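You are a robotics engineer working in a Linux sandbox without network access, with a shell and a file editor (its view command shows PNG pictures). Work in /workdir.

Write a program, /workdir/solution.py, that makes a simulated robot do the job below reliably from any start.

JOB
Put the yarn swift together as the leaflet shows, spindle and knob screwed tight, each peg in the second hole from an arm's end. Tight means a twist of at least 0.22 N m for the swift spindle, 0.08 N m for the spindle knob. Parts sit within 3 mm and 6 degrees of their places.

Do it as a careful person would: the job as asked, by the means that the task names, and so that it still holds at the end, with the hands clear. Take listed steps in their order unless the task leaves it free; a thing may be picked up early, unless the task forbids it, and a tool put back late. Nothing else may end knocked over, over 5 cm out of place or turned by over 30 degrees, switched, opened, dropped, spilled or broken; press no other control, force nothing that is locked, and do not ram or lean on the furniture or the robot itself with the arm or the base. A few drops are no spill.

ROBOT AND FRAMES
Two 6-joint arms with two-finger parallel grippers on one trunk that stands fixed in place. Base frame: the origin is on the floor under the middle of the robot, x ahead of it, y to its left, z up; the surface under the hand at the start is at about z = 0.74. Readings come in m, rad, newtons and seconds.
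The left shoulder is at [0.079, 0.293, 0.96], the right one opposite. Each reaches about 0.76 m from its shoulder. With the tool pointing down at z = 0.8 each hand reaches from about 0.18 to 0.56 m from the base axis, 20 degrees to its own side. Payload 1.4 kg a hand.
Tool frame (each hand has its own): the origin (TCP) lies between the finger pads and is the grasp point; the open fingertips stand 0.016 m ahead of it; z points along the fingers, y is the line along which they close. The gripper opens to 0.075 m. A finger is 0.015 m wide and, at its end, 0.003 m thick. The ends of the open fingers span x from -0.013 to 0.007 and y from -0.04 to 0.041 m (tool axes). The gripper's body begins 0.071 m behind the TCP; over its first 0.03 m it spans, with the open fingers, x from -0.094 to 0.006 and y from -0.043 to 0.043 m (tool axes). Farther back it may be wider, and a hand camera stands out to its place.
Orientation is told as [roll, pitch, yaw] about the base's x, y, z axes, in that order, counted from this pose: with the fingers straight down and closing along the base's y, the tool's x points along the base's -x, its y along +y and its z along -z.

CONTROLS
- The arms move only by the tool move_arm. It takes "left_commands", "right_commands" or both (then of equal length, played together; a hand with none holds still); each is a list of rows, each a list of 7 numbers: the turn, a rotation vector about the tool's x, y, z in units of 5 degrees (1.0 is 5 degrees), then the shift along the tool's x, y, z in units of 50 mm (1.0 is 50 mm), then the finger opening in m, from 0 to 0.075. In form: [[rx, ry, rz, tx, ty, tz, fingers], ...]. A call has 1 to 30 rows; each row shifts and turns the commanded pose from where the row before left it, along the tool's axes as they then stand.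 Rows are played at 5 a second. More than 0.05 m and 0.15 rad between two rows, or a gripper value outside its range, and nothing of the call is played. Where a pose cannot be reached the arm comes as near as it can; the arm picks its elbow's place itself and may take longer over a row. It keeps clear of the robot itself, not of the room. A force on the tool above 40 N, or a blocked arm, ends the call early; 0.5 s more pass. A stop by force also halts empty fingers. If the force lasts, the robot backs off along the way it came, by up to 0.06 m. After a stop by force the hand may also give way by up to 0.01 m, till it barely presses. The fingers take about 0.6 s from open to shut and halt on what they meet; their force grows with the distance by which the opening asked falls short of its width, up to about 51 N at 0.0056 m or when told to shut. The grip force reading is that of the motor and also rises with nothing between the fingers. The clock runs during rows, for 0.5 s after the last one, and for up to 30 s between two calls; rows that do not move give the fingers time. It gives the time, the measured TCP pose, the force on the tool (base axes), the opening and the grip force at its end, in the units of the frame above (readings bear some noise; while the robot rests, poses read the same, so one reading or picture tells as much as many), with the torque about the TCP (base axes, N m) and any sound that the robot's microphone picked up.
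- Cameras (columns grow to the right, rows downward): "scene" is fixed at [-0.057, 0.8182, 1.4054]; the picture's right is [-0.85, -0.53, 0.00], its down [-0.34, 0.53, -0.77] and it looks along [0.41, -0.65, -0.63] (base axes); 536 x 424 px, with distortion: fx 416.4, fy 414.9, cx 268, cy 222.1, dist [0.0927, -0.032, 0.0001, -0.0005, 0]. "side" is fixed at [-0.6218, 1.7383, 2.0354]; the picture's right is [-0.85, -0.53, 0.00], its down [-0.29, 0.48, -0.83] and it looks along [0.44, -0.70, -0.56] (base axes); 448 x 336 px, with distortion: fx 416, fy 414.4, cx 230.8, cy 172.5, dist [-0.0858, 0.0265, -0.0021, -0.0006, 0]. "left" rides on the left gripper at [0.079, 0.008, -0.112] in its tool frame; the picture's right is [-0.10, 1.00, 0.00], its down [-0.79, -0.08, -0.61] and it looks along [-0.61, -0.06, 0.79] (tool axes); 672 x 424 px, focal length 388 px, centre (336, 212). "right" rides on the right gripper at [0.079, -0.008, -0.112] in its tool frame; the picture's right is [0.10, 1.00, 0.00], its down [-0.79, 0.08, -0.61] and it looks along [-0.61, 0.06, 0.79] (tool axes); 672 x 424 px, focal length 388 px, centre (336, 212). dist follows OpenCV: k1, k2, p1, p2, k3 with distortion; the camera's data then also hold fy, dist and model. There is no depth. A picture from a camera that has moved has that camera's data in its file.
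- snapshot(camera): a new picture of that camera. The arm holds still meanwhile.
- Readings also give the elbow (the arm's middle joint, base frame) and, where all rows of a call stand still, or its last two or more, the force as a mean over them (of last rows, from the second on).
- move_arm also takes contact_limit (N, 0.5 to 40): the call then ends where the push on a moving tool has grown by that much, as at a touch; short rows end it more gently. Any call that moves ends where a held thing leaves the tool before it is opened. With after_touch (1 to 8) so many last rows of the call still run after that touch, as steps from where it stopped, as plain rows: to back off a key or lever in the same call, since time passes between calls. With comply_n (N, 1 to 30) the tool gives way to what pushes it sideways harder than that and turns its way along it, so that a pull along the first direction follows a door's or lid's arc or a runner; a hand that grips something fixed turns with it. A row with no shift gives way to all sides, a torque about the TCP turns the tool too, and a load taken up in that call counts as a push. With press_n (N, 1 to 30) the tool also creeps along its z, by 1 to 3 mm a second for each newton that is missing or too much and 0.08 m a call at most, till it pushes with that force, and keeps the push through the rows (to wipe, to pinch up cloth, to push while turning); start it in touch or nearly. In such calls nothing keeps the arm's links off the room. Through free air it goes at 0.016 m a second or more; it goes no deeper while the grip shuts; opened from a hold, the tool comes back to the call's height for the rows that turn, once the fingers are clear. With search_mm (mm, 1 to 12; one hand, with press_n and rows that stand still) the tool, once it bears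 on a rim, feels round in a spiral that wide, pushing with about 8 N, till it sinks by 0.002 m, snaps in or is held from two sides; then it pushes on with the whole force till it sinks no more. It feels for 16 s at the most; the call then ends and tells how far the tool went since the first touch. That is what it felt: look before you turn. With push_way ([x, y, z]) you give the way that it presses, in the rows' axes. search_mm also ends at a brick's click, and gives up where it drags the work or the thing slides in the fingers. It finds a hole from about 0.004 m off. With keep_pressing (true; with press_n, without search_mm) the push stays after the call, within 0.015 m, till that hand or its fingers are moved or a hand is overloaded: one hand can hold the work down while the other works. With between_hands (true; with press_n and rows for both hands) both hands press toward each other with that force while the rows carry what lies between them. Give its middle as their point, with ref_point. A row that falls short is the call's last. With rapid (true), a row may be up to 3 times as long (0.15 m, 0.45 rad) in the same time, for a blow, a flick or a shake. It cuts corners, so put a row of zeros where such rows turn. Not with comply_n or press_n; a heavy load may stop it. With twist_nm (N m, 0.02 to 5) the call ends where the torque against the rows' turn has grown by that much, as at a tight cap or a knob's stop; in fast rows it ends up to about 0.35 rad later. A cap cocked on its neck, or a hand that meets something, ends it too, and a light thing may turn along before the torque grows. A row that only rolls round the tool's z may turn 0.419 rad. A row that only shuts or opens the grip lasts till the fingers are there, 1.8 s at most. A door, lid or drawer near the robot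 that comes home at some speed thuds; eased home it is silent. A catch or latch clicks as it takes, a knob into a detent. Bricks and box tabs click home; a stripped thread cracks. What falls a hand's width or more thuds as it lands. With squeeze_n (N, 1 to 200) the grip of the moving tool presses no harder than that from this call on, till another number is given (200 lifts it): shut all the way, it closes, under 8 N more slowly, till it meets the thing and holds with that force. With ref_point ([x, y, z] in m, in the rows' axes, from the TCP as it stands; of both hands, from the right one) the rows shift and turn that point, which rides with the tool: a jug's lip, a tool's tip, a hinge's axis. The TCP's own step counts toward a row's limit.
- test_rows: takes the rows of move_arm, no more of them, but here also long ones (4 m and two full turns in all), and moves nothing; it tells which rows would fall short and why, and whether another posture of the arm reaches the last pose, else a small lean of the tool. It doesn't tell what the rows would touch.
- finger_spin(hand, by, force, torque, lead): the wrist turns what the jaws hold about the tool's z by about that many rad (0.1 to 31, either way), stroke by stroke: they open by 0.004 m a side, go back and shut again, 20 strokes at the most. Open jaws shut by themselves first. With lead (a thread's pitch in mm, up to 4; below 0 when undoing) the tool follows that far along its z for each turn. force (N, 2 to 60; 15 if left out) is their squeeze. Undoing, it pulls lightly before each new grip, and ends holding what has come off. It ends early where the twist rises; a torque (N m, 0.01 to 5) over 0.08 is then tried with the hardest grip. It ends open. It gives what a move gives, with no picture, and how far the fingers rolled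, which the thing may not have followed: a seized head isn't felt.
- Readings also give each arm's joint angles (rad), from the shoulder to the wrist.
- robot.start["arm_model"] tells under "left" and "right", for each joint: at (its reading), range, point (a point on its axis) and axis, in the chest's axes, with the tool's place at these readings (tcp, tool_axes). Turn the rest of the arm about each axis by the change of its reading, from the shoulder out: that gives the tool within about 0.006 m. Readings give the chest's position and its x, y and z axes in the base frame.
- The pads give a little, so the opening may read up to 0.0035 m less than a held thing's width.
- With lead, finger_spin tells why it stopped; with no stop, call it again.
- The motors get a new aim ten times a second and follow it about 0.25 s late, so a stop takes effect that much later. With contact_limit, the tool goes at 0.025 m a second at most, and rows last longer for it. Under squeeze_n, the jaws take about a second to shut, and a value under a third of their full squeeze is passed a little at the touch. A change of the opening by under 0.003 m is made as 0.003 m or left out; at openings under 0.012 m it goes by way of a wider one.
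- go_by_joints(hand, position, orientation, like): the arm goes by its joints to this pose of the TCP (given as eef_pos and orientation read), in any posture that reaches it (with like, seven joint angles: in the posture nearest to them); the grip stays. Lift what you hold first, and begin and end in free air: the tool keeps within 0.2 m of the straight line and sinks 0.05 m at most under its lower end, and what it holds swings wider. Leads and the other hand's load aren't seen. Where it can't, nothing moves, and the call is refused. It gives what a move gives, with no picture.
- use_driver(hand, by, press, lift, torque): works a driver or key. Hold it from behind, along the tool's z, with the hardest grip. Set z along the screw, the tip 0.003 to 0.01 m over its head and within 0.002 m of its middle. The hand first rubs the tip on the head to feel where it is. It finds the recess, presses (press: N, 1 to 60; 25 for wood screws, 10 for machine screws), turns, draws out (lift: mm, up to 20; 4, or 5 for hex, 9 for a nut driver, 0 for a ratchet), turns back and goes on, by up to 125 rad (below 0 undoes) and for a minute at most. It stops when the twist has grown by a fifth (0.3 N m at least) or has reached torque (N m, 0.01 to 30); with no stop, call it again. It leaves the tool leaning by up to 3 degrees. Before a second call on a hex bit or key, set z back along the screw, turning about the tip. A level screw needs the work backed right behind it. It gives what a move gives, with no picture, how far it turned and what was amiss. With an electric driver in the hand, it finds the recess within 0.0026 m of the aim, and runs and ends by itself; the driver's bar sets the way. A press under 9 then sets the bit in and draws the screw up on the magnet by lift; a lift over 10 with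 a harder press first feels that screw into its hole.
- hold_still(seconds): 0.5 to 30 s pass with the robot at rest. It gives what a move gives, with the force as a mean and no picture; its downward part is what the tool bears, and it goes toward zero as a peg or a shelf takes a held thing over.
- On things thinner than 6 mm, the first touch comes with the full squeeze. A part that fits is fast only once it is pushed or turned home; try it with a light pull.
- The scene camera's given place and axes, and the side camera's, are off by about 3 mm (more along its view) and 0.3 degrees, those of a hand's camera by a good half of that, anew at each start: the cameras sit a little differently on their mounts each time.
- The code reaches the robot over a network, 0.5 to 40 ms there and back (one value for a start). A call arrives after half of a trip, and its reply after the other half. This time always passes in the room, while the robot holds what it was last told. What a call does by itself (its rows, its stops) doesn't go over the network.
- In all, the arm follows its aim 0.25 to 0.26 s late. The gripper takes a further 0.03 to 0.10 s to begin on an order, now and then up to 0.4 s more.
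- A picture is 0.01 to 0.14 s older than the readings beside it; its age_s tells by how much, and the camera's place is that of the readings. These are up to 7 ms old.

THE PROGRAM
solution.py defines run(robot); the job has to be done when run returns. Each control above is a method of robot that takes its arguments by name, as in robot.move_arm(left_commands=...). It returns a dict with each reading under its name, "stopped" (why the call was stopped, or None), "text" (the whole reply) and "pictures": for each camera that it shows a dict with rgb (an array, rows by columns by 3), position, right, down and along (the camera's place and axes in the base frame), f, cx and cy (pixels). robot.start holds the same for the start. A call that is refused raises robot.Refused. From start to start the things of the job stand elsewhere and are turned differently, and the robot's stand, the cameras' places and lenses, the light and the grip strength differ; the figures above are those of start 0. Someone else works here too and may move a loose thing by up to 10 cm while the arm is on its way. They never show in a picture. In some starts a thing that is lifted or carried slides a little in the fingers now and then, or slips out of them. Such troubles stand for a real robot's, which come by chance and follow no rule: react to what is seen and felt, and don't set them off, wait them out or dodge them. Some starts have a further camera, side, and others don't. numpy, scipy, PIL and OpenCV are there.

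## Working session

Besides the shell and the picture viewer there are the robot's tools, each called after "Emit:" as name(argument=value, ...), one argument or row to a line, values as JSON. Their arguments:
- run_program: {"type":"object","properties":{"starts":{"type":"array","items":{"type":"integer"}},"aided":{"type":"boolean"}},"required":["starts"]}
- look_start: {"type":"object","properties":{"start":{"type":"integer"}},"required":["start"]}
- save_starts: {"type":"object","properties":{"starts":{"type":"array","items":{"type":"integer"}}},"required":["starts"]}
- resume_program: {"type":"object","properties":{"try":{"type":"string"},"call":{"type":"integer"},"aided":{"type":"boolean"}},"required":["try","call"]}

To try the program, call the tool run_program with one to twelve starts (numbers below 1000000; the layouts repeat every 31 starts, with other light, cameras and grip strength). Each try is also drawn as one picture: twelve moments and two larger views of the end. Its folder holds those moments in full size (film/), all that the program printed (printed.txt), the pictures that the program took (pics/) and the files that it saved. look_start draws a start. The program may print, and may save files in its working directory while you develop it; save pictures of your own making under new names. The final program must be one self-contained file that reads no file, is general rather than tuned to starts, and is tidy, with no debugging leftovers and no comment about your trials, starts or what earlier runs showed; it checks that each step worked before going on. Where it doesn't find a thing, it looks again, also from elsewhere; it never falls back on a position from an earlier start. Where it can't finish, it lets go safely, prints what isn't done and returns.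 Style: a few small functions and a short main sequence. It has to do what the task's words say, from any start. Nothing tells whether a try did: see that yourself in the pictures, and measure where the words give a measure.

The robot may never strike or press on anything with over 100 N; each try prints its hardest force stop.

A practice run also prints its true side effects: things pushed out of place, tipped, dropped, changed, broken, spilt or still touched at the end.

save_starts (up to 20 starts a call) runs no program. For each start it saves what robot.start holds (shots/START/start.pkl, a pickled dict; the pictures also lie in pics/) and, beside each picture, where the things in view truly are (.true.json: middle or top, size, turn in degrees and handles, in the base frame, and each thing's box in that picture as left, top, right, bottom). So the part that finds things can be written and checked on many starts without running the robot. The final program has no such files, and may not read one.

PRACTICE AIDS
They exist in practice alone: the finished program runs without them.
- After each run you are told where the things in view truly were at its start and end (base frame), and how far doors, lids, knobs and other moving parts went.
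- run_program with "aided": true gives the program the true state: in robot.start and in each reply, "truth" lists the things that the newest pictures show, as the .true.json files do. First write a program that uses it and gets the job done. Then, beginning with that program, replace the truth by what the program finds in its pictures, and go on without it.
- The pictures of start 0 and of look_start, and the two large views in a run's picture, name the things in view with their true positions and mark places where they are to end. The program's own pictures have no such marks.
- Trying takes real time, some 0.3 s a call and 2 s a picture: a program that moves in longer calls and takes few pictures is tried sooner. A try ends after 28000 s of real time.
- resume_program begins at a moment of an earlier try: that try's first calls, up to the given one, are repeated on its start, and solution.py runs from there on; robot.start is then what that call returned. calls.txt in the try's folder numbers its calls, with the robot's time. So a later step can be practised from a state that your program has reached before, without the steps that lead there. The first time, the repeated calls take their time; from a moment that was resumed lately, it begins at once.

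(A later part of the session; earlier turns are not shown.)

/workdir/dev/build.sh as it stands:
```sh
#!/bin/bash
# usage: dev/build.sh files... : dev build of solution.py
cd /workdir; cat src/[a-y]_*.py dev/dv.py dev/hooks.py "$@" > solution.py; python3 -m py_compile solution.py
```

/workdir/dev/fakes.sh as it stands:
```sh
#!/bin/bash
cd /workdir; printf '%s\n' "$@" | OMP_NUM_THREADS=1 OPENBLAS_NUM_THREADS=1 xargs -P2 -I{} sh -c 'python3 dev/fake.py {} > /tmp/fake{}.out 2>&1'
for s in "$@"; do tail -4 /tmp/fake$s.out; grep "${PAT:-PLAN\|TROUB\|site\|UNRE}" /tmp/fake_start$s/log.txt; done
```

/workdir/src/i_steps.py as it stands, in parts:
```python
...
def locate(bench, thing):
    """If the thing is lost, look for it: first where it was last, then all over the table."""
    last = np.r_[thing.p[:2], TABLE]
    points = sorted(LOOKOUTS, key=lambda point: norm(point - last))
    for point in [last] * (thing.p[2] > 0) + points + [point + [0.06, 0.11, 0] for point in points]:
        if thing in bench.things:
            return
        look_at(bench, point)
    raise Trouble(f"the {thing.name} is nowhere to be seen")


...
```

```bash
        return [self.hand.pushing(T, -Z * press, self.thing.p) for T in poses]

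    def turn(self, end, press):
        """Turn on to that angle while pressing down. Gives the twist that is left at the end."""
        hand, thing, start = self.hand, self.thing, self.angle
        hand.lag = np.zeros(6)
        hand.play(self.path(end, press)[not hand.grip:], grip=0.0 if hand.grip else None, rapid=True)
        if abs(hand.opening - self.width) > 0.004:
            raise Trouble(f"the fingers have lost the {thing.name}")
        thing.local = raised(thing.local, -np.clip(LEAD * (self.angle - start), 0, max(height(thing, self.joint), 0)))
        return hand.reply[hand.name + "_ft_torque"][2]

    def release(self):
        self.hand.play(self.path(self.angle, 0)[1:])
        self.bench.belief.loosen(self.thing.chain[-1], SLIDE * [1, 1, 1, 1, 1, 3])
        self.bench.belief.loosen(self.thing, [0.0001, 0.0001, 0.0002, 0.002, 0.002, 0])

    def back(self):
        """Let go, turn back to where the strokes begin, and look."""
        self.release()
        self.hand.play(self.path(0, 0)[1:], grip=self.width + 0.014, rapid=True)
        must_see(self.bench, self.hand, self.thing)
        NOTE(self.bench, 'turned', self.thing, self.joint.base.T @ self.joint.seat)  #D

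    def tighten(self, torque):
        """Long strokes bring the part near its seat. Then it is felt for; pressing keeps the feet from turning along."""
        resisted, aim = 0, self.angle
        for _ in range(200):
            if aim > self.span - 0.01 + 0.2 * (resisted > 0):
                self.back()
                aim = 0
            step = 0.04 if resisted else np.clip((height(self.thing, self.joint) - 0.0019) / LEAD, 0.14, max(self.span - aim, 0.14))
            aim += step
            twist = self.turn(aim, min(4 + 4 * resisted, 14) if self.joint.male else 3)
            P('>> twist', round(aim, 2), round(self.angle, 2), twist, '%.1f' % (height(self.thing, self.joint) * 1000), self.hand.force, self.hand.arm.read[2, 3])  #D
            if resisted and twist > torque * (1 if resisted < 6 else 0.75):
                return
            resisted = (resisted + 1) * (twist > 0.12)
        raise Trouble(f"the {self.thing.name} does not get tight")


def screw(bench, thing, joint, torque):
    """Screw a part that sits on its thread till it resists with that torque."""
    locate(bench, thing.chain[-1])
    ways = [Way(0, pitch, 0, GRIPS[thing.name].width) for pitch in (0, 0.15)]
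    options = [(Screwing(bench, hand, thing, joint, inv(thing.T) @ grasp(thing, way)), way) for way in ways for hand in bench.hands]
    screwing, way = max(options, key=lambda option: option[0].span - option[1].pitch)
    hand = screwing.hand
    P('>> screw', hand.name, way.pitch, screwing.span)  #D
    reach_for(bench, hand, thing, way._replace(yaw=screwing.start))
    screwing.tighten(torque)
    screwing.release()
    hand.fingers(way.opening)
    withdraw(bench, hand)
    NOTE(bench, 'tight', thing, joint.base.T @ joint.seat)  #D
    if abs(height(thing, joint)) > 0.003:
        raise Trouble(f"the {thing.name} is tight, but not on its seat")
    bench.belief.put(thing, joint.seat, RATTLE * [1, 1, 1, 1, 1, 0], joint.base)


def seat(bench, hand, joint):
    """The held part is on its base: it rides on that from now on."""
    thing, hand.held = hand.held, None
    local, above = inv(joint.base.T) @ thing.T, max(height(thing, joint) - joint.rest, 0)
    T = min(variants(thing, joint.seat), key=lambda T: norm(gap(T, local)[3:])) if is_bar(thing) else joint.seat
    spins = thing.name == "lower arm"
    spread = [0.0003, 0.0003, 0.0015 + above / 2, 0.01, 0.01, 0.03 if spins else 0.005 * is_bar(thing)]
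    bench.belief.put(thing, moved(T, Z * (joint.rest + above / 3), Z * gap(T, local)[5] * spins), spread, joint.base)


def mount(bench, thing, joint, fit=plug):
    """Fetch a part, fit it, and see that it sits."""
    locate(bench, joint.base.chain[-1])
    bench.site = bench.parts["lower foot"].T
    hand = fetch(bench, thing, joint.base.T @ raised(joint.seat, joint.rest), joint.entry + 0.02)
    fit(bench, hand, joint)
    seat(bench, hand, joint)
    if thing.name == "knob":
        screwing = Screwing(bench, hand, thing, joint, inv(thing.T) @ hand.T)
        screwing.turn(screwing.span, 3)
        screwing.release()
    hand.fingers(hand.opening + 0.014)
    seen = withdraw(bench, hand)
    if not seen.get(thing):
        seen = look_at(bench, thing.p)
    NOTE(bench, 'left', thing, joint.base.T @ joint.seat)  #D
    if seen.get(thing) is False:
        bench.forget(thing)
    if thing not in bench.things or height(thing, joint) > joint.rest + 0.003:
        raise Trouble(f"the {thing.name} does not sit as it should")


# ---------------------------------------------------------------- the arms and their pegs

def turn_arms(bench, angle):
    """Swing the mounted arms round by that angle, guiding one of them between the half-open fingers."""
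    lower, spindle = bench.parts["lower arm"], bench.parts["spindle"]
    goal = heading(lower.local[:3, 0]) + angle
    for _ in range(5):
        angle = wrap(goal - heading(lower.local[:3, 0]))
        if abs(angle) < 0.04:
            return
        turns = np.linspace(0, angle, int(abs(angle) / 0.1) + 2)
        fixed, best = obstacles(bench, *[thing for thing in bench.things if lower in thing.chain]), (-np.inf,)
        for arm in (lower, bench.parts["upper arm"]):
            for value, hand, way in pickups(bench.hands, arm, obstacles(bench, arm)):
                if abs(way.offset) > 0.06 and not way.lean:
                    poses = np.array([moved(grasp(arm, way), turn=Z * turn, about=spindle.p) for turn in turns])
                    count = np.argmin(np.r_[cost(hand, poses, fixed, way.opening) < 3, False])
                    best = max(best, (12 * count / len(turns) - value, count, arm, hand, way), key=lambda option: option[0])
        if np.isinf(best[0]) or best[1] < 2:
            break
        _, count, arm, hand, way = best
        P('>> turn', round(angle, 2), round(turns[count - 1], 2), arm.name, hand.name, np.round(way, 2))  #D
        reach_for(bench, hand, arm, way)
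        hand.fingers(way.width + 0.003)
        start, local = grasp(arm, way), lower.local
        hand.go(*[moved(start, turn=Z * turn, about=spindle.p) for turn in turns[1:count]])
        lower.local = moved(local, turn=Z * gap(start, hand.T)[5])
        bench.shake(lower, 2)
        hand.fingers(way.opening)
        withdraw(bench, hand)
        NOTE(bench, 'turned', lower, bench.parts['upper foot'].T)  #D
    raise Trouble("the arms can't be turned")


def set_peg(bench, holes):
    """Put one more peg in. If the free holes are hard to reach, first turn the arms."""
    lower, spindle = bench.parts["lower arm"], bench.parts["spindle"]
    free = [hole for hole in holes if not any(peg.carrier is hole.base and norm(peg.p - apply(hole.base.T, hole.seat[:3, 3])) < 0.02
                                              for peg in bench.pegs)]
    pegs = [hand.held for hand in bench.hands if hand.held] or [peg for peg in bench.pegs if lower not in peg.chain]
    for peg in pegs:
        locate(bench, peg.chain[-1] if peg.chain[-1] in bench.lost else peg)
    plans, local = [], lower.local
    options = {peg: pickups(bench.hands, peg, obstacles(bench, peg)) for peg in pegs}
    for angle, extra in ((0, 0), (np.pi, 2.5), (np.pi / 2, 3.5), (-np.pi / 2, 3.5), (0.8, 4), (-0.8, 4)):
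        lower.local = moved(local, turn=Z * angle)
        for peg in pegs if not plans or min(plans)[0] > extra + 2 else ():
            relief = obstacles(bench, peg)
            for hole in free:
                if peg.carrier in bench.hands:
                    total = delivery(peg.carrier, peg, inv(peg.local), hole.base.T @ hole.seat, 0.03, relief).min() + 99 * bool(angle)
                else:
                    total = plan_move(options[peg], peg, hole.base.T @ hole.seat, 0.03, relief)[0]
                plans.append((min(total, 99) + extra, len(plans), angle, peg, hole))
    lower.local = local
    _, _, angle, peg, hole = min(plans)
    P('>> peg', round(min(plans)[0], 1), angle)  #D
    turn_arms(bench, angle)
    mount(bench, peg, hole)


def square_up(bench):
    """Bring the arms over the feet, as the leaflet shows them, and look at the whole swift."""
    lower = bench.parts["lower arm"]
    for _ in range(3):
        seen = look_at(bench, lower.p)
        angle = wrap(heading(bench.parts["upper foot"].T[:3, 0]) - heading(lower.T[:3, 0]), np.pi)
        P('>> square', round(angle, 3), {t.name: s for t, s in seen.items()})  #D
        if abs(angle) < 0.05:
            return
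        turn_arms(bench, angle)
    raise Trouble("the arms are not over the feet")
''')
open('src/k_main.py','w').write('''

# ---------------------------------------------------------------- the job

def recover(bench):
    """After a trouble: lift the hands off whatever they touch, and forget where a dropped part was."""
    for hand in bench.hands:
        if hand.held and hand.opening < 0.003:
            bench.forget(hand.held)
            hand.held = None
        if hand.p[2] < TABLE + 0.18:
            if not hand.held:
                hand.fingers(hand.opening + 0.014)
            lift(hand, 0.04)


def persist(bench, step, *details):
    """Do a step, and after a trouble do it again."""
    for attempt in range(7):
        try:
            if attempt:
                recover(bench)
            return step(bench, *details)
        except (Trouble, bench.robot.Refused) as trouble:
            print(f"{trouble}; trying again")
            P('TROUBLE', step.__name__, trouble); checkpoint(bench, 'trouble_%d' % bench.robot.n)  #D
    raise Trouble("it failed too often")


def steps(bench):
    """The leaflet's steps: what each one is for, how it is done, and with what."""
    _, _, lower_arm, upper_arm, lower_foot, upper_foot, knob, ring, spindle = bench.parts.values()
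    crosswise = rot(Z * np.pi / 2)
    in_foot = Joint(lower_foot, pose(Z * 0.037), 0.02, -0.045, male=True, rest=0.008)
    on_top = Joint(spindle, pose(Z * 0.0442), 0.0123, -0.0115, rest=0.0085)
    holes = [Joint(arm, pose([x, 0, 0.043]), 0.014, -0.049, male=True) for arm in (lower_arm, upper_arm) for x in (-0.14, 0.14)]
    return [("laying the lower foot", lay_foot),
            ("crossing the feet", mount, upper_foot, Joint(lower_foot, pose(R=crosswise), 0.021), cross_lap),
            ("setting the spindle in", mount, spindle, in_foot),
            ("tightening the spindle", screw, spindle, in_foot, 0.42),
            ("putting the ring on", mount, ring, Joint(spindle, pose(Z * 0.0117), 0.0383, -0.005)),
            ("putting the lower arm on", mount, lower_arm, Joint(spindle, pose(Z * 0.0247, crosswise), 0.0283, -0.008)),
            ("putting the upper arm on", mount, upper_arm, Joint(lower_arm, pose(R=crosswise), 0.0203)),
            ("putting the knob on", mount, knob, on_top),
            ("tightening the knob", screw, knob, on_top, 0.2),
            *[(f"setting peg {number}", set_peg, holes) for number in range(1, 5)],
            ("squaring the arms up", square_up)]


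def stow(bench):
    for hand in bench.hands:
        empty(bench, hand)
    for hand in bench.hands:
        park(bench, hand)


def run(robot):
    robot = Rob(robot)  #D
    bench, to_do = Bench(robot), [("finding the parts",)]
    try:
        persist(bench, survey)
        versus(bench); checkpoint(bench, 'survey')  #D
        to_do = steps(bench)
        while to_do:
            persist(bench, *to_do[0][1:])
            checkpoint(bench, 'step%d' % (15 - len(to_do)))  #D
            del to_do[0]
        print("The yarn swift is together.")
    except Trouble:
        print("Not done: " + ", ".join(step[0] for step in to_do))
    try:
        persist(bench, stow)
    except Trouble:
        print("The hands could not be put away.")
''')
sub('a','TABLE = 0.74\n','TABLE = 0.74\nRANDOM = np.random.default_rng(0)\n')
E
python3 - <<'E'
import re
s=open('/workdir/dev/hooks.py').read()
s=s[:s.index('def from_truth')]+s[s.index('def versus'):]
s=s.replace("def checkpoint(","""_find=Bench.find
def find(self,view,thing):
    _find(self,view,thing)
    if thing not in self.lost: P('   found',thing.name,thing.p.round(3).tolist(),'lying' if lies(thing) else '')
Bench.find=find
def checkpoint(""").replace("P('== checkpoint',name,'call',B.robot.n)","P('== checkpoint',name,'call',B.robot.n,'t %.0f'%B.robot.t)")
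open('/workdir/dev/hooks.py','w').write(s)
s=open('/workdir/dev/fake.py').read()
s=s[:s.index('F=Fake()')]+'''F=Fake(); LAY=pickle.load(open('/workdir/dev/layouts.pkl','rb'))[s%31]
rng=np.random.default_rng(s); MOVES=s//31
def look(B,hand,*a,**k): F.B=B; return {t:True for t in B.things}
def survey(B):
    F.B=B; B.table[:]=(PLAN[...,0]>.2)&(PLAN[...,1]<.62)&(PLAN[...,1]>-.33)
    for n,T in LAY:
        if n!='peg': B.parts[n].local=T
    B.lost.clear()
_take=m.take
def take(B,hand,thing,way):
    global MOVES
    if MOVES and thing.name!='peg' and rng.random()<.25:
        rel=obstacles(B,thing)
        for _ in range(200):
            a=rng.uniform(0,6.3); T=moved(thing.T,np.r_[np.cos(a),np.sin(a),0]*rng.uniform(.05,.1),Z*rng.uniform(-.3,.3))
            if (lies(thing) or thing.name!='spindle') and rel.crowding(T[None],thing.shape.skin)[0]<1 and B.on_table(T[None],thing.shape.skin)[0] and min(norm(T[:2,3]-shoulder(k)[:2]) for k in (1,-1))<.6:
                thing.local=T; MOVES-=1; raise Trouble('moved '+thing.name)
    _take(B,hand,thing,way)
def peck(fit,u,v,gain): fit.play([(u,v,16)],[(u,v,0 if v==6 else -3.5)]); F.t+=1.2+6*(v!=6)
def tighten(S,torque):
    S.turn(S.span,4); S.back(); S.turn(1,4); S.thing.local=S.joint.seat; F.t+=100
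m.take=take; m.survey=survey; m.Fit.peck=peck; m.Screwing.tighten=tighten; m.Hand.pushing=lambda h,T,f,p:h.reading(T)
m.Bench.look=look; m.Bench.sight=lambda *a:True
t=time.time(); m.run(F); print(s,'robot %.0f s, cpu %.0f s'%(F.t,time.time()-t))
'''
s=s.replace("next((fr.frame.f_locals['width'] for fr in __import__('inspect').stack(0) if 'width' in fr.frame.f_locals),.03)","next((fr.frame.f_locals['width'] for fr in __import__('inspect').stack(0) if 'width' in fr.frame.f_locals),.032)")
open('/workdir/dev/fake.py','w').write(s)
E
dev/build.sh; PAT='PLAN\|TROUB\|site\|UNRE\|>> turn\|>> peg \|screw' dev/fakes.sh 0 1
```

```text
  File "<string>", line 1846, in persist
  File "<string>", line 1488, in lay_foot
  File "<string>", line 1251, in locate
TypeError: can't multiply sequence by non-int of type 'numpy.bool'
  File "<string>", line 1846, in persist
  File "<string>", line 1488, in lay_foot
  File "<string>", line 1251, in locate
TypeError: can't multiply sequence by non-int of type 'numpy.bool'
```

```bash
cd /workdir; sed -i 's/\[last\] \* (thing.p\[2\] > 0)/[last] * bool(thing.p[2])/' src/i_steps.py; dev/build.sh; PAT='PLAN\|TROUB\|site\|UNRE\|>> turn\|>> peg \|screw' dev/fakes.sh 0 1 | cut -c1-150
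```

```text
The yarn swift is together.
0 robot 553 s, cpu 18 s
>> site 2.8 1249 [0.41 0.2 ] 0
PLAN relay ring 0.8 ('left', array([6.02, 0.15, 0.  , 0.03, 0.  ]), array([0.48, 0.37]))
PLAN lower foot 0.5 left [3.14 0.3  0.   0.04 0.  ]
PLAN upper foot 1.6 left [0.   0.3  0.05 0.04 0.  ]
PLAN spindle 2.8 left [4.71 0.15 0.   0.03 0.  ]
>> screw left 0 3.665191429188092
PLAN ring 1.0 left [0.79 0.15 0.   0.03 0.  ]
PLAN lower arm 2.1 left [0.   0.   0.04 0.03 0.  ]
PLAN upper arm 1.7 left [0.   0.45 0.04 0.03 0.  ]
PLAN knob 2.0 left [5.76 0.3  0.   0.03 0.  ]
>> screw left 0 3.665191429188092
>> peg 0.8 0
PLAN peg 0.8 left [5.5  0.45 0.   0.02 0.  ]
>> peg left off [0. 0. 0.] tilt [0. 0.]  
>> peg 0.9 0
PLAN peg 0.9 left [5.5  0.45 0.   0.02 0.  ]
>> peg left off [0. 0. 0.] tilt [0. 0.]  
>> peg 1.0 0
PLAN peg 1.0 left [5.24 0.45 0.   0.02 0.  ]
>> peg left off [0. 0. 0.] tilt [0. 0.]  
>> peg 1.3 0
PLAN peg 1.3 right [1.31 0.6  0.   0.02 0.  ]
>> peg left off [0. 0. 0.] tilt [0. 0.]  
The yarn swift is together.
1 robot 593 s, cpu 25 s
>> site 3.0 1009 [0.39 0.12] 0
PLAN relay lower arm 1.3 ('left', array([3.14, 0.3 , 0.  , 0.03, 0.  ]), array([0.45, 0.5 ]))
PLAN lower foot 0.5 left [0.   0.3  0.   0.04 0.  ]
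PLAN upper foot 1.6 left [0.   0.3  0.05 0.04 0.  ]
PLAN spindle inf None None
PLAN relay spindle 4.8 ('left', array([ 0.  ,  0.5 , -0.01,  0.03,  0.  ]), array([0.49, 0.31]))
PLAN spindle 3.2 left [ 0.   -0.7  -0.01  0.03  0.  ]
>> screw left 0 3.665191429188092
PLAN ring 1.7 right [1.31 0.45 0.   0.03 0.  ]
PLAN lower arm 1.0 left [3.14 0.3  0.   0.03 0.  ]
PLAN upper arm 1.9 left [0.   0.6  0.04 0.03 0.  ]
PLAN knob 3.5 left [5.76 0.75 0.   0.03 0.  ]
>> screw left 0 3.665191429188092
>> peg 0.8 0
PLAN peg 0.8 right [1.05 0.3  0.   0.02 0.  ]
>> peg left off [0. 0. 0.] tilt [0. 0.]  
>> peg 0.8 0
PLAN peg 0.8 right [0.26 0.3  0.   0.02 0.  ]
>> peg left off [0. 0. 0.] tilt [0. 0.]  
>> peg 2.5 0
PLAN peg 2.5 right [5.76 0.9  0.   0.02 0.  ]
>> peg left off [0. 0. 0.] tilt [0. 0.]  
>> peg 2.7 0
PLAN peg 2.7 right [5.5  0.9  0.   0.02 0.  ]
>> peg left off [ 0. -0.  0.] tilt [0. 0.]  
```

```bash
cd /workdir; ls; wc -l src/*.py; cat dev/build.sh; cat dev/fakes.sh
```

```text
__pycache__
bak
dev
exp
lay0.png
lay1.png
m.png
m1.png
m2.png
pics
runs
shots
solution.py
src
src_old
start0
tools_lay.py
   93 src/a_geom.py
  160 src/b_shapes.py
  107 src/c_belief.py
   60 src/d_kin.py
  203 src/e_vision.py
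  152 src/f_hand.py
  210 src/g_bench.py
  216 src/h_plan.py
  296 src/i_steps.py
  326 src/j_fit.py
   74 src/k_main.py
 1897 total
#!/bin/bash
# usage: dev/build.sh files... : dev build of solution.py
cd /workdir; cat src/[a-y]_*.py dev/dv.py dev/hooks.py "$@" > solution.py; python3 -m py_compile solution.py
#!/bin/bash
cd /workdir; printf '%s\n' "$@" | OMP_NUM_THREADS=1 OPENBLAS_NUM_THREADS=1 xargs -P2 -I{} sh -c 'python3 dev/fake.py {} > /tmp/fake{}.out 2>&1'
for s in "$@"; do tail -4 /tmp/fake$s.out; grep "${PAT:-PLAN\|TROUB\|site\|UNRE}" /tmp/fake_start$s/log.txt; done
```

```bash
cd /workdir; cat src/a_geom.py src/b_shapes.py src/c_belief.py src/d_kin.py
```

```text
"""Assembles the yarn swift: feet, spindle, ring, arms, knob and pegs, in the leaflet's order.

The joints read some degrees off, so every grasp and every fit is aimed by the hand's own camera:
models of the parts are fitted to the edges in its picture, and the hand moves by what they show.
"""
import functools
import itertools
from typing import NamedTuple

import cv2
import numpy as np
from scipy.linalg import block_diag, eigh
from scipy.spatial import ConvexHull
from scipy.spatial.transform import Rotation

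# ---------------------------------------------------------------- poses

X, Y, Z = np.eye(3)
DOWN = np.diag([-1.0, 1.0, -1.0])
TABLE = 0.74
RANDOM = np.random.default_rng(0)


def unit(v):
    v = np.asarray(v, float)
    return v / np.maximum(np.linalg.norm(v, axis=-1, keepdims=True), 1e-12)


def rot(v):
    return cv2.Rodrigues(np.asarray(v, float))[0]


def rotvec(R):
    return Rotation.from_matrix(R[:3, :3]).as_rotvec()


def pose(p=(0, 0, 0), R=np.eye(3)):
    T = np.eye(4)
    T[:3, :3], T[:3, 3] = R, p
    return T


def inv(T):
    return pose(-T[:3, :3].T @ T[:3, 3], T[:3, :3].T)


def apply(T, points):
    return np.asarray(points) @ T[:3, :3].T + T[:3, 3]


def spread_out(poses, points):
    """The points at each of the poses."""
    return points @ np.swapaxes(poses[:, :3, :3], 1, 2) + poses[:, None, :3, 3]


def moved(T, shift=(0, 0, 0), turn=(0, 0, 0), about=None):
    """T turned about a point (its own origin unless given) and shifted, both in base axes."""
    about = T[:3, 3] if about is None else about
    R = rot(turn)
    return pose(about + R @ (T[:3, 3] - about) + shift, R @ T[:3, :3])


def raised(T, height):
    return pose(T[:3, 3] + Z * height, T[:3, :3])


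def gap(A, B):
    """The shift and turn that take pose A to pose B."""
    return np.r_[B[:3, 3] - A[:3, 3], rotvec(B[:3, :3] @ A[:3, :3].T)]


def between(A, B, share):
    d = gap(A, B) * share
    return moved(A, d[:3], d[3:])


def heading(v):
    return np.arctan2(v[1], v[0])


def wrap(angle, period=2 * np.pi):
    return (angle + period / 2) % period - period / 2


def swing(a, b):
    """The shortest turn that takes direction a to direction b."""
    axis = np.cross(a, b)
    return unit(axis) * np.arctan2(np.linalg.norm(axis), np.dot(a, b))


def norm(v):
    return float(np.linalg.norm(v))


# ---------------------------------------------------------------- shapes of the parts

SMOOTH, SHARP, HOLE = range(3)


class Shape:
    """Sampled edges for fitting to pictures, and convex pieces for hiding and for clearance."""

    def __init__(self, margin=0.0007):
        self.edges = np.zeros((0, 16))
        self.hulls = []
        self.radius, self.margin = 0.0, margin

    def edge(self, a, b, face1, face2, kind, rounding=0.0, roughness=0.0):
        a, b = np.asarray(a, float), np.asarray(b, float)
        count = int(norm(b - a) / 0.00201) + 1
        points = a + np.outer((np.arange(count) + 0.5) / count, b - a)
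        rest = np.r_[unit(b - a), face1, face2, kind, norm(b - a) / count, rounding, roughness]
        self.edges = np.vstack([self.edges, np.c_[points, np.tile(rest, (count, 1))]])

    def hull(self, corners):
        corners = np.asarray(corners, float)
        planes = np.unique(ConvexHull(corners).equations.round(5), axis=0)
        self.hulls.append((planes, corners))
        self.radius = max(self.radius, np.linalg.norm(corners, axis=1).max())
        return self

    def skin(self):
        """Points all over the surface, about a centimetre apart."""
        points = []
        for _, corners in self.hulls:
            for face in corners[ConvexHull(corners).simplices]:
                n = int(np.ptp(face, axis=0).max() / 0.008) + 1
                points += [np.array([i, j, n - i - j]) @ face / n for i in range(n + 1) for j in range(n + 1 - i)]
        points = np.array(points)[np.unique(np.round(np.divide(points, 0.011)), axis=0, return_index=True)[1]]
        return np.vstack([points] + [corners for _, corners in self.hulls])

    def contains(self, points):
        return any((points @ planes[:, :3].T + planes[:, 3] < 0).all(1).any() for planes, _ in self.hulls)

    def box(self, low, high):
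        return self.hull(list(itertools.product(*zip(low, high))))

    def prism(self, outline, half):
        """An outline in x and z, counter-clockwise, drawn out along y. Its long edges and its corners are rounded."""
        corners = np.array([(x, 0, z) for x, z in outline], float)
        faces = unit(np.cross(Y, np.roll(corners, -1, 0) - corners))
        for i, (a, b) in enumerate(zip(corners, np.roll(corners, -1, 0))):
            rounding = 0.0007 if abs(b[0] - a[0]) > 0.05 else 0.0017 if abs(a[0]) > 0.05 else 0
            for side in (-Y, Y):
                self.edge(a + side * half, b + side * half, faces[i], side, SHARP, rounding)
            self.edge(a - Y * half, a + Y * half, faces[i - 1], faces[i], SHARP)
        return self

    def lathe(self, profile, flutes=0.0, sides=36):
        """A turned body: (radius, z) from its foot to its top. Its wide part may have flutes that deep."""
        profile = np.array([(0, profile[0][1]), *profile, (0, profile[-1][1])], float)
        slopes = unit(np.diff(profile, axis=0)) @ [[0, -1], [1, 0]]
        step = 2 * np.pi / sides

        def turned(v, k):
            return np.array([v[0] * np.cos(k * step), v[0] * np.sin(k * step), v[1]])

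        for i in range(1, len(profile) - 1):
            kind = SHARP if slopes[i - 1] @ slopes[i] < 0.8 else SMOOTH
            a, b = profile[i], profile[i + 1]
            rough = flutes / 2 * (a[0] > 0.01)
            for k in range(sides):
                self.edge(turned(a - [rough, 0], k), turned(a - [rough, 0], k + 1), turned(slopes[i - 1], k + 0.5),
                          turned(slopes[i], k + 0.5), kind, roughness=rough)
                if b[1] > a[1]:
                    self.edge(turned(a, k), turned(b, k), turned(slopes[i], k - 0.5), turned(slopes[i], k + 0.5), SMOOTH,
                              roughness=rough / 2)
            if b[1] > a[1]:
                self.hull([turned(v, k) for v in (a, b) for k in range(0, sides, 3)])
        return self

    def hole(self, x, y, z, radius, up):
        ring = [np.array([x + radius * np.cos(a), y + radius * np.sin(a), z]) for a in np.linspace(0, 2 * np.pi, 17)]
        for a, b in zip(ring, ring[1:]):
            self.edge(a, b, Z * up, unit((a + b) / 2 - [x, y, z]), HOLE)
        return self


def bar(length, width, height, notch_up, floor, pads, holes):
    """A bar with a half-lap notch whose floor is at that z. It stands on pads."""
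    l, w, h, n = length / 2, width / 2, height / 2, width / 2 + 0.00035
    low = pads + 0.001 - h
    if notch_up:
        outline = [(-l, low), (l, low), (l, h), (n, h), (n, floor), (-n, floor), (-n, h), (-l, h)]
    else:
        outline = [(-l, low), (-n, low), (-n, floor), (n, floor), (n, low), (l, low), (l, h), (-l, h)]
    shape = Shape().prism(outline, w).box((-l, -w, low), (-n, w, h)).box((n, -w, low), (l, w, h))
    shape.box((-l, -w, low if notch_up else floor), (l, w, floor if notch_up else h))
    for x, radius in holes:
        shape.hole(x, 0, floor if notch_up and x == 0 else h, radius, 1)
    return shape


ARM_HOLES = [(x, 0.004) for x in (0, -0.18, -0.14, -0.1, 0.1, 0.14, 0.18)]
LOWER_FOOT = bar(0.28, 0.044, 0.024, True, 0.0015, 0.003, [(0, 0.00675)])
UPPER_FOOT = bar(0.28, 0.044, 0.024, False, 0.0015, 0.003, [(0, 0.00435)])
LOWER_ARM = bar(0.4, 0.032, 0.016, True, 0, 0, ARM_HOLES)
UPPER_ARM = bar(0.4, 0.032, 0.016, False, 0, 0, ARM_HOLES)
RING = Shape().lathe([(0.0147, -0.005), (0.0152, 0.005)]).hole(0, 0, 0.005, 0.004, 1)
KNOB = Shape().lathe([(0.011, -0.0115), (0.0155, -0.0063), (0.0155, 0.007), (0.012, 0.0118)], 0.001)
KNOB.hole(0, 0, -0.0115, 0.004, -1)
SPINDLE = Shape().lathe([(0.003, -0.045), (0.0039, -0.044), (0.0039, -0.025), (0.017, -0.025), (0.017, 0.0012),
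                         (0.0143, 0.0067), (0.0039, 0.0067), (0.0039, 0.0436), (0.0027, 0.045)], 0.0012)
PEG = Shape().lathe([(0.003, -0.049), (0.00375, -0.048), (0.00375, -0.035), (0.0078, -0.035), (0.0078, -0.0313),
                     (0.006, -0.023), (0.006, 0.025), (0.0078, 0.033), (0.0078, 0.0475), (0.006, 0.049)])
BLOCK = Shape().prism([(-0.095, -0.014), (0.095, -0.014), (0.095, 0.015), (-0.095, 0.015)], 0.055)
BLOCK.box((-0.095, -0.055, -0.015), (0.095, 0.055, 0.015))
STAND = Shape(0.004).box((-0.09, -0.432, 0.8), (0.164, 0.432, 0.85)).box((-0.09, -0.04, 0.8), (-0.01, 0.04, 1.5))
STAND.box((0.01, 0.25, 0.8), (0.11, 0.35, 1.0)).box((0.01, -0.35, 0.8), (0.11, -0.25, 1.0))
LEAFLET = Shape(0.008)
for share in np.linspace(0, 0.9, 10):
    LEAFLET.hull([(x, y, z) for y in (-0.212, 0.212) for k in (share, share + 0.1)
                  for x, z in ((0.1365 * k, 0.265 * k), (0.1365 * k + 0.01, 0))])
PAGE = np.array([(0.045, -0.21, 0.087), (0, -0.21, 0), (0, 0.21, 0), (0.045, 0.21, 0.087)])
for a, b, out in zip(PAGE, PAGE[1:], (-Y, unit([-0.1365, 0, -0.265]), Y)):
    front = unit([-0.265, 0, 0.1365])
    LEAFLET.edge(a, b, unit(front + out / 20), unit(out / 20 - front), SMOOTH, roughness=0.002)

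FINGER = [(x, y, 0.0165) for x in (-0.004, 0.007) for y in (0, 0.002)] + [(0.008, 0.007, -0.015), (-0.022, 0.006, -0.015),
                                                                          (-0.022, 0, -0.015), (0.008, 0, -0.015)]
KNUCKLE = FINGER[4:] + [(x, y, z) for x in (-0.055, 0.009) for y in (0, 0.023) for z in (-0.055, -0.072)]


@functools.cache
def gripper(millimetres):
    """A hand at this opening, in its tool frame: body, motor, wrist, camera and fingers."""
    shape = Shape(0.002).box((-0.099, -0.043, -0.101), (0.008, 0.043, -0.064))
    shape.box((-0.08, -0.035, -0.27), (-0.008, 0.035, -0.1)).box((-0.01, -0.015, -0.17), (0.066, 0.015, -0.125))
    shape.box((0.064, -0.024, -0.142), (0.107, 0.024, -0.113))
    for side in (-1, 1):
        for piece in (FINGER, KNUCKLE):
            shape.hull((np.array(piece) + Y * millimetres / 2000) * [1, side, 1])
    return shape


FINGER_OUTLINE = [  # mm, in the left hand's tool frame, fully open
    (8.9, -38.3, 9.0, 8.8, -42.8, -15.2), (9.0, -44.0, -19.0, 8.6, -59.6, -54.9), (8.6, -60.1, -57.4, 8.8, -60.0, -62.4),
    (-43.2, -36.3, -44.0, -6.0, -36.0, 9.0), (-2.1, -37.0, 13.6, 4.5, -37.1, 14.0), (7.5, -36.9, 12.0, 7.5, -38.4, 12.3),
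    (8.7, 43.6, -14.1, 8.8, 39.6, 8.0), (8.7, 57.3, -47.8, 8.9, 44.8, -18.5), (8.9, 59.1, -71.2, 8.7, 59.2, -56.0),
    (-8.1, 37.6, 13.7, -39.2, 38.5, -28.8), (1.8, 38.5, 18.3, -4.9, 38.3, 17.5), (7.7, 39.4, 12.0, 7.7, 38.0, 12.2),
    (8.5, 25.0, -65.5, 8.8, 7.3, -65.6)]


def finger_outline(sign):
    """The open fingers as the hand's own camera sees them; the right hand is the left one's mirror image."""
    shape, mirror = Shape(), np.array([1, sign, 1])
    shape.radius = 1.0
    for a, b in np.reshape(FINGER_OUTLINE, (-1, 2, 3)) / 1000:
        sight = unit(np.array([0.079, 0.008, -0.112]) - a)
        out = unit(np.cross(b - a, sight))
        shape.edge(a * mirror, b * mirror, unit(out + sight) * mirror, unit(out - sight) * mirror, SMOOTH)
    return shape

# ---------------------------------------------------------------- where things are believed to be

class Thing:
    """Something with a pose. It stands in the room, or it rides on a carrier: a hand or another part."""

    def __init__(self, name, shape=None, local=np.eye(4), carrier=None):
        self.name, self.shape, self.local, self.carrier = name, shape, local, carrier
        self.slot = None

    @property
    def T(self):
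        return self.carrier.T @ self.local if self.carrier else self.local

    @property
    def p(self):
        return self.T[:3, 3]

    @property
    def chain(self):
        """The thing, its carrier, and so on."""
        return [self] + (self.carrier.chain if self.carrier else [])

    def nudge(self, step):
        self.local = moved(self.local, step[:3], step[3:])

    def own_slope(self):
        return both(self.carrier.T if self.carrier else np.eye(3))


ROOM = Thing("room")


def both(T):
    """T's axes, for a shift and a turn together."""
    return np.kron(np.eye(2), T[:3, :3])


def lever(arm):
    """Carries a small shift and turn over to a point at that arm."""
    return np.block([[np.eye(3), np.cross(arm, np.eye(3))], [np.zeros((3, 3)), np.eye(3)]])


class Belief:
    """One Kalman filter for the errors of the arms, the cameras and the parts."""

    def __init__(self):
        self.P, self.members = np.zeros((0, 0)), []

    def enter(self, thing, spread):
        thing.slot = slice(len(self.P), len(self.P) + len(spread))
        self.P = block_diag(self.P, np.diag(np.square(spread)))
        self.members.append(thing)
        return thing

    def slope(self, thing, other=None):
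        """How the thing's pose, as seen from the other, follows the estimated numbers."""
        H = lever(thing.p - thing.carrier.p) @ self.slope(thing.carrier) if thing.carrier else np.zeros((6, len(self.P)))
        if thing.slot:
            H[:, thing.slot] += thing.own_slope()
        return H - lever(thing.p - other.p) @ self.slope(other) if other else H

    def doubt(self, thing, other):
        G = self.slope(thing, other)
        return G @ self.P @ G.T

    def loosen(self, thing, spread, keep=1.0):
        """Add doubt about the thing's pose on its carrier, keeping that share of what was known."""
        self.P[thing.slot] *= keep
        self.P[:, thing.slot] *= keep
        spread = np.diag(spread) if np.ndim(spread) == 1 else np.asarray(spread)
        self.P[thing.slot, thing.slot] += spread.T @ spread

    def put(self, thing, local, spread, carrier=None):
        thing.local, thing.carrier = local, carrier
        self.loosen(thing, spread, keep=0.0)

    def hand_over(self, thing, carrier):
        """From now on the thing rides on this carrier, or on none."""
        base, F = carrier or ROOM, np.eye(len(self.P))
        F[thing.slot] = both(base.T).T @ self.slope(thing, base)
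        self.P = F @ self.P @ F.T
        thing.local, thing.carrier = inv(base.T) @ thing.T, carrier

    def surprise(self, thing, other, T, information):
        """How unlikely it is that the thing is found at T: the square of that many standard deviations."""
        step = gap(thing.T, T)
        return step @ np.linalg.solve(np.eye(6) + information @ self.doubt(thing, other), information @ step)

    def observe(self, thing, other, T, information):
        """Take in that the thing is at T, as seen from the other."""
        S = self.doubt(thing, other)
        step = S @ np.linalg.solve(np.eye(6) + information @ S, information @ gap(thing.T, T))
        wanted = inv(other.T) @ moved(thing.T, step[:3], step[3:])
        for _ in range(3):
            G = self.slope(thing, other)
            S = G @ self.P @ G.T + 1e-10 * np.eye(6)
            step = self.P @ G.T @ np.linalg.solve(S, gap(thing.T, other.T @ wanted))
            for member in self.members:
                member.nudge(step[member.slot])
        self.P -= self.P @ G.T @ np.linalg.solve(np.eye(6) + information @ S, information) @ G @ self.P
        self.P = (self.P + self.P.T) / 2

    def pin(self, thing, other, local, spread):
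        """Take in that the thing has this pose on the other, within a spread along the other's axes."""
        self.observe(thing, other, other.T @ local, both(other.T) @ np.diag(1 / np.square(spread)) @ both(other.T).T)


# ---------------------------------------------------------------- kinematics

LIMITS = np.array([[-2.583, 3.019], [-1.536, 2.059], [0.34, 3.054], [-1.536, 1.536], [0.035, 3.107], [-2.059, 2.059]])
UPPER, FORE, BEND, WRIST = 0.264, 0.2523, 0.2403, 0.0739
WRIST_TO_TCP = np.array([0.044, 0, 0.1664])
STIFFNESS = np.array([80, 80, 80, 10, 10, 10])


def shoulder(sign):
    return np.array([0.06, 0.3 * sign, 0.96])


def forward(sign, q):
    """The tool's pose and the places of shoulder, elbow and the two wrist joints. sign is 1 for the left arm."""
    out = np.array([np.cos(q[0]), -sign * np.sin(q[0]), 0])

    def leaning(angle):
        return out * np.sin(angle) + Z * np.cos(angle)

    pitch = q[1] + q[2] + q[3]
    joints = shoulder(sign) + np.cumsum([0.02 * out, UPPER * leaning(q[1]), FORE * leaning(q[1] + q[2] - BEND),
                                         WRIST * leaning(pitch)], axis=0)
    ahead = leaning(pitch - np.pi / 2)
    R = np.column_stack([-ahead, np.cross(Z, out), leaning(pitch)])
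    R = rot(ahead * sign * (q[4] - np.pi / 2)) @ R @ rot(-Z * sign * q[5])
    return pose(joints[3] + R @ WRIST_TO_TCP, R), joints


def inverse(sign, T):
    """The joint angles for one tool pose or a stack of them; not a number where it is too far."""
    R = T[..., :3, :3]
    x, y, z = np.moveaxis(T[..., :3, 3] - R @ WRIST_TO_TCP - shoulder(sign), -1, 0)
    turn = np.arctan2(y, x)
    c, s = np.cos(turn), np.sin(turn)
    pitch = np.arctan2(R[..., 0, 2] * c + R[..., 1, 2] * s, R[..., 2, 2]) % (2 * np.pi)
    lean = np.arcsin(np.clip(R[..., 1, 2] * c - R[..., 0, 2] * s, -1, 1))
    ahead = np.stack([-c * np.cos(pitch), -s * np.cos(pitch), np.sin(pitch)], -1)
    roll = np.arctan2((ahead * R[..., 1]).sum(-1), -(ahead * R[..., 0]).sum(-1))
    r, h = np.hypot(x, y) - 0.02 - WRIST * np.sin(pitch), z - WRIST * np.cos(pitch)
    fold = (r * r + h * h - UPPER ** 2 - FORE ** 2) / (2 * UPPER * FORE)
    elbow = np.arccos(np.where(np.abs(fold) > 1, np.nan, fold))
    lift = np.arctan2(r, h) - np.arctan2(FORE * np.sin(elbow), UPPER + FORE * fold)
    return np.stack([-sign * turn, lift, elbow + BEND, pitch - lift - elbow - BEND, np.pi / 2 + sign * lean, -sign * roll], -1)


def sprung(sign, T, wrench):
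    """The joints are springs: this is the command under which the tool, held at T, exerts that force and torque."""
    q = inverse(sign, T)
    if np.isnan(q).any():
        return T
    T = forward(sign, q)[0]
    slopes = np.array([gap(T, forward(sign, q + step)[0]) / 1e-5 for step in 1e-5 * np.eye(6)])
    return forward(sign, q + slopes @ wrench / STIFFNESS)[0]


def slack(q):
    """How far the joints are from their nearest end, in rad."""
    return np.nan_to_num(np.minimum(q - LIMITS[:, 0], LIMITS[:, 1] - q).min(-1), nan=-1.0)
```

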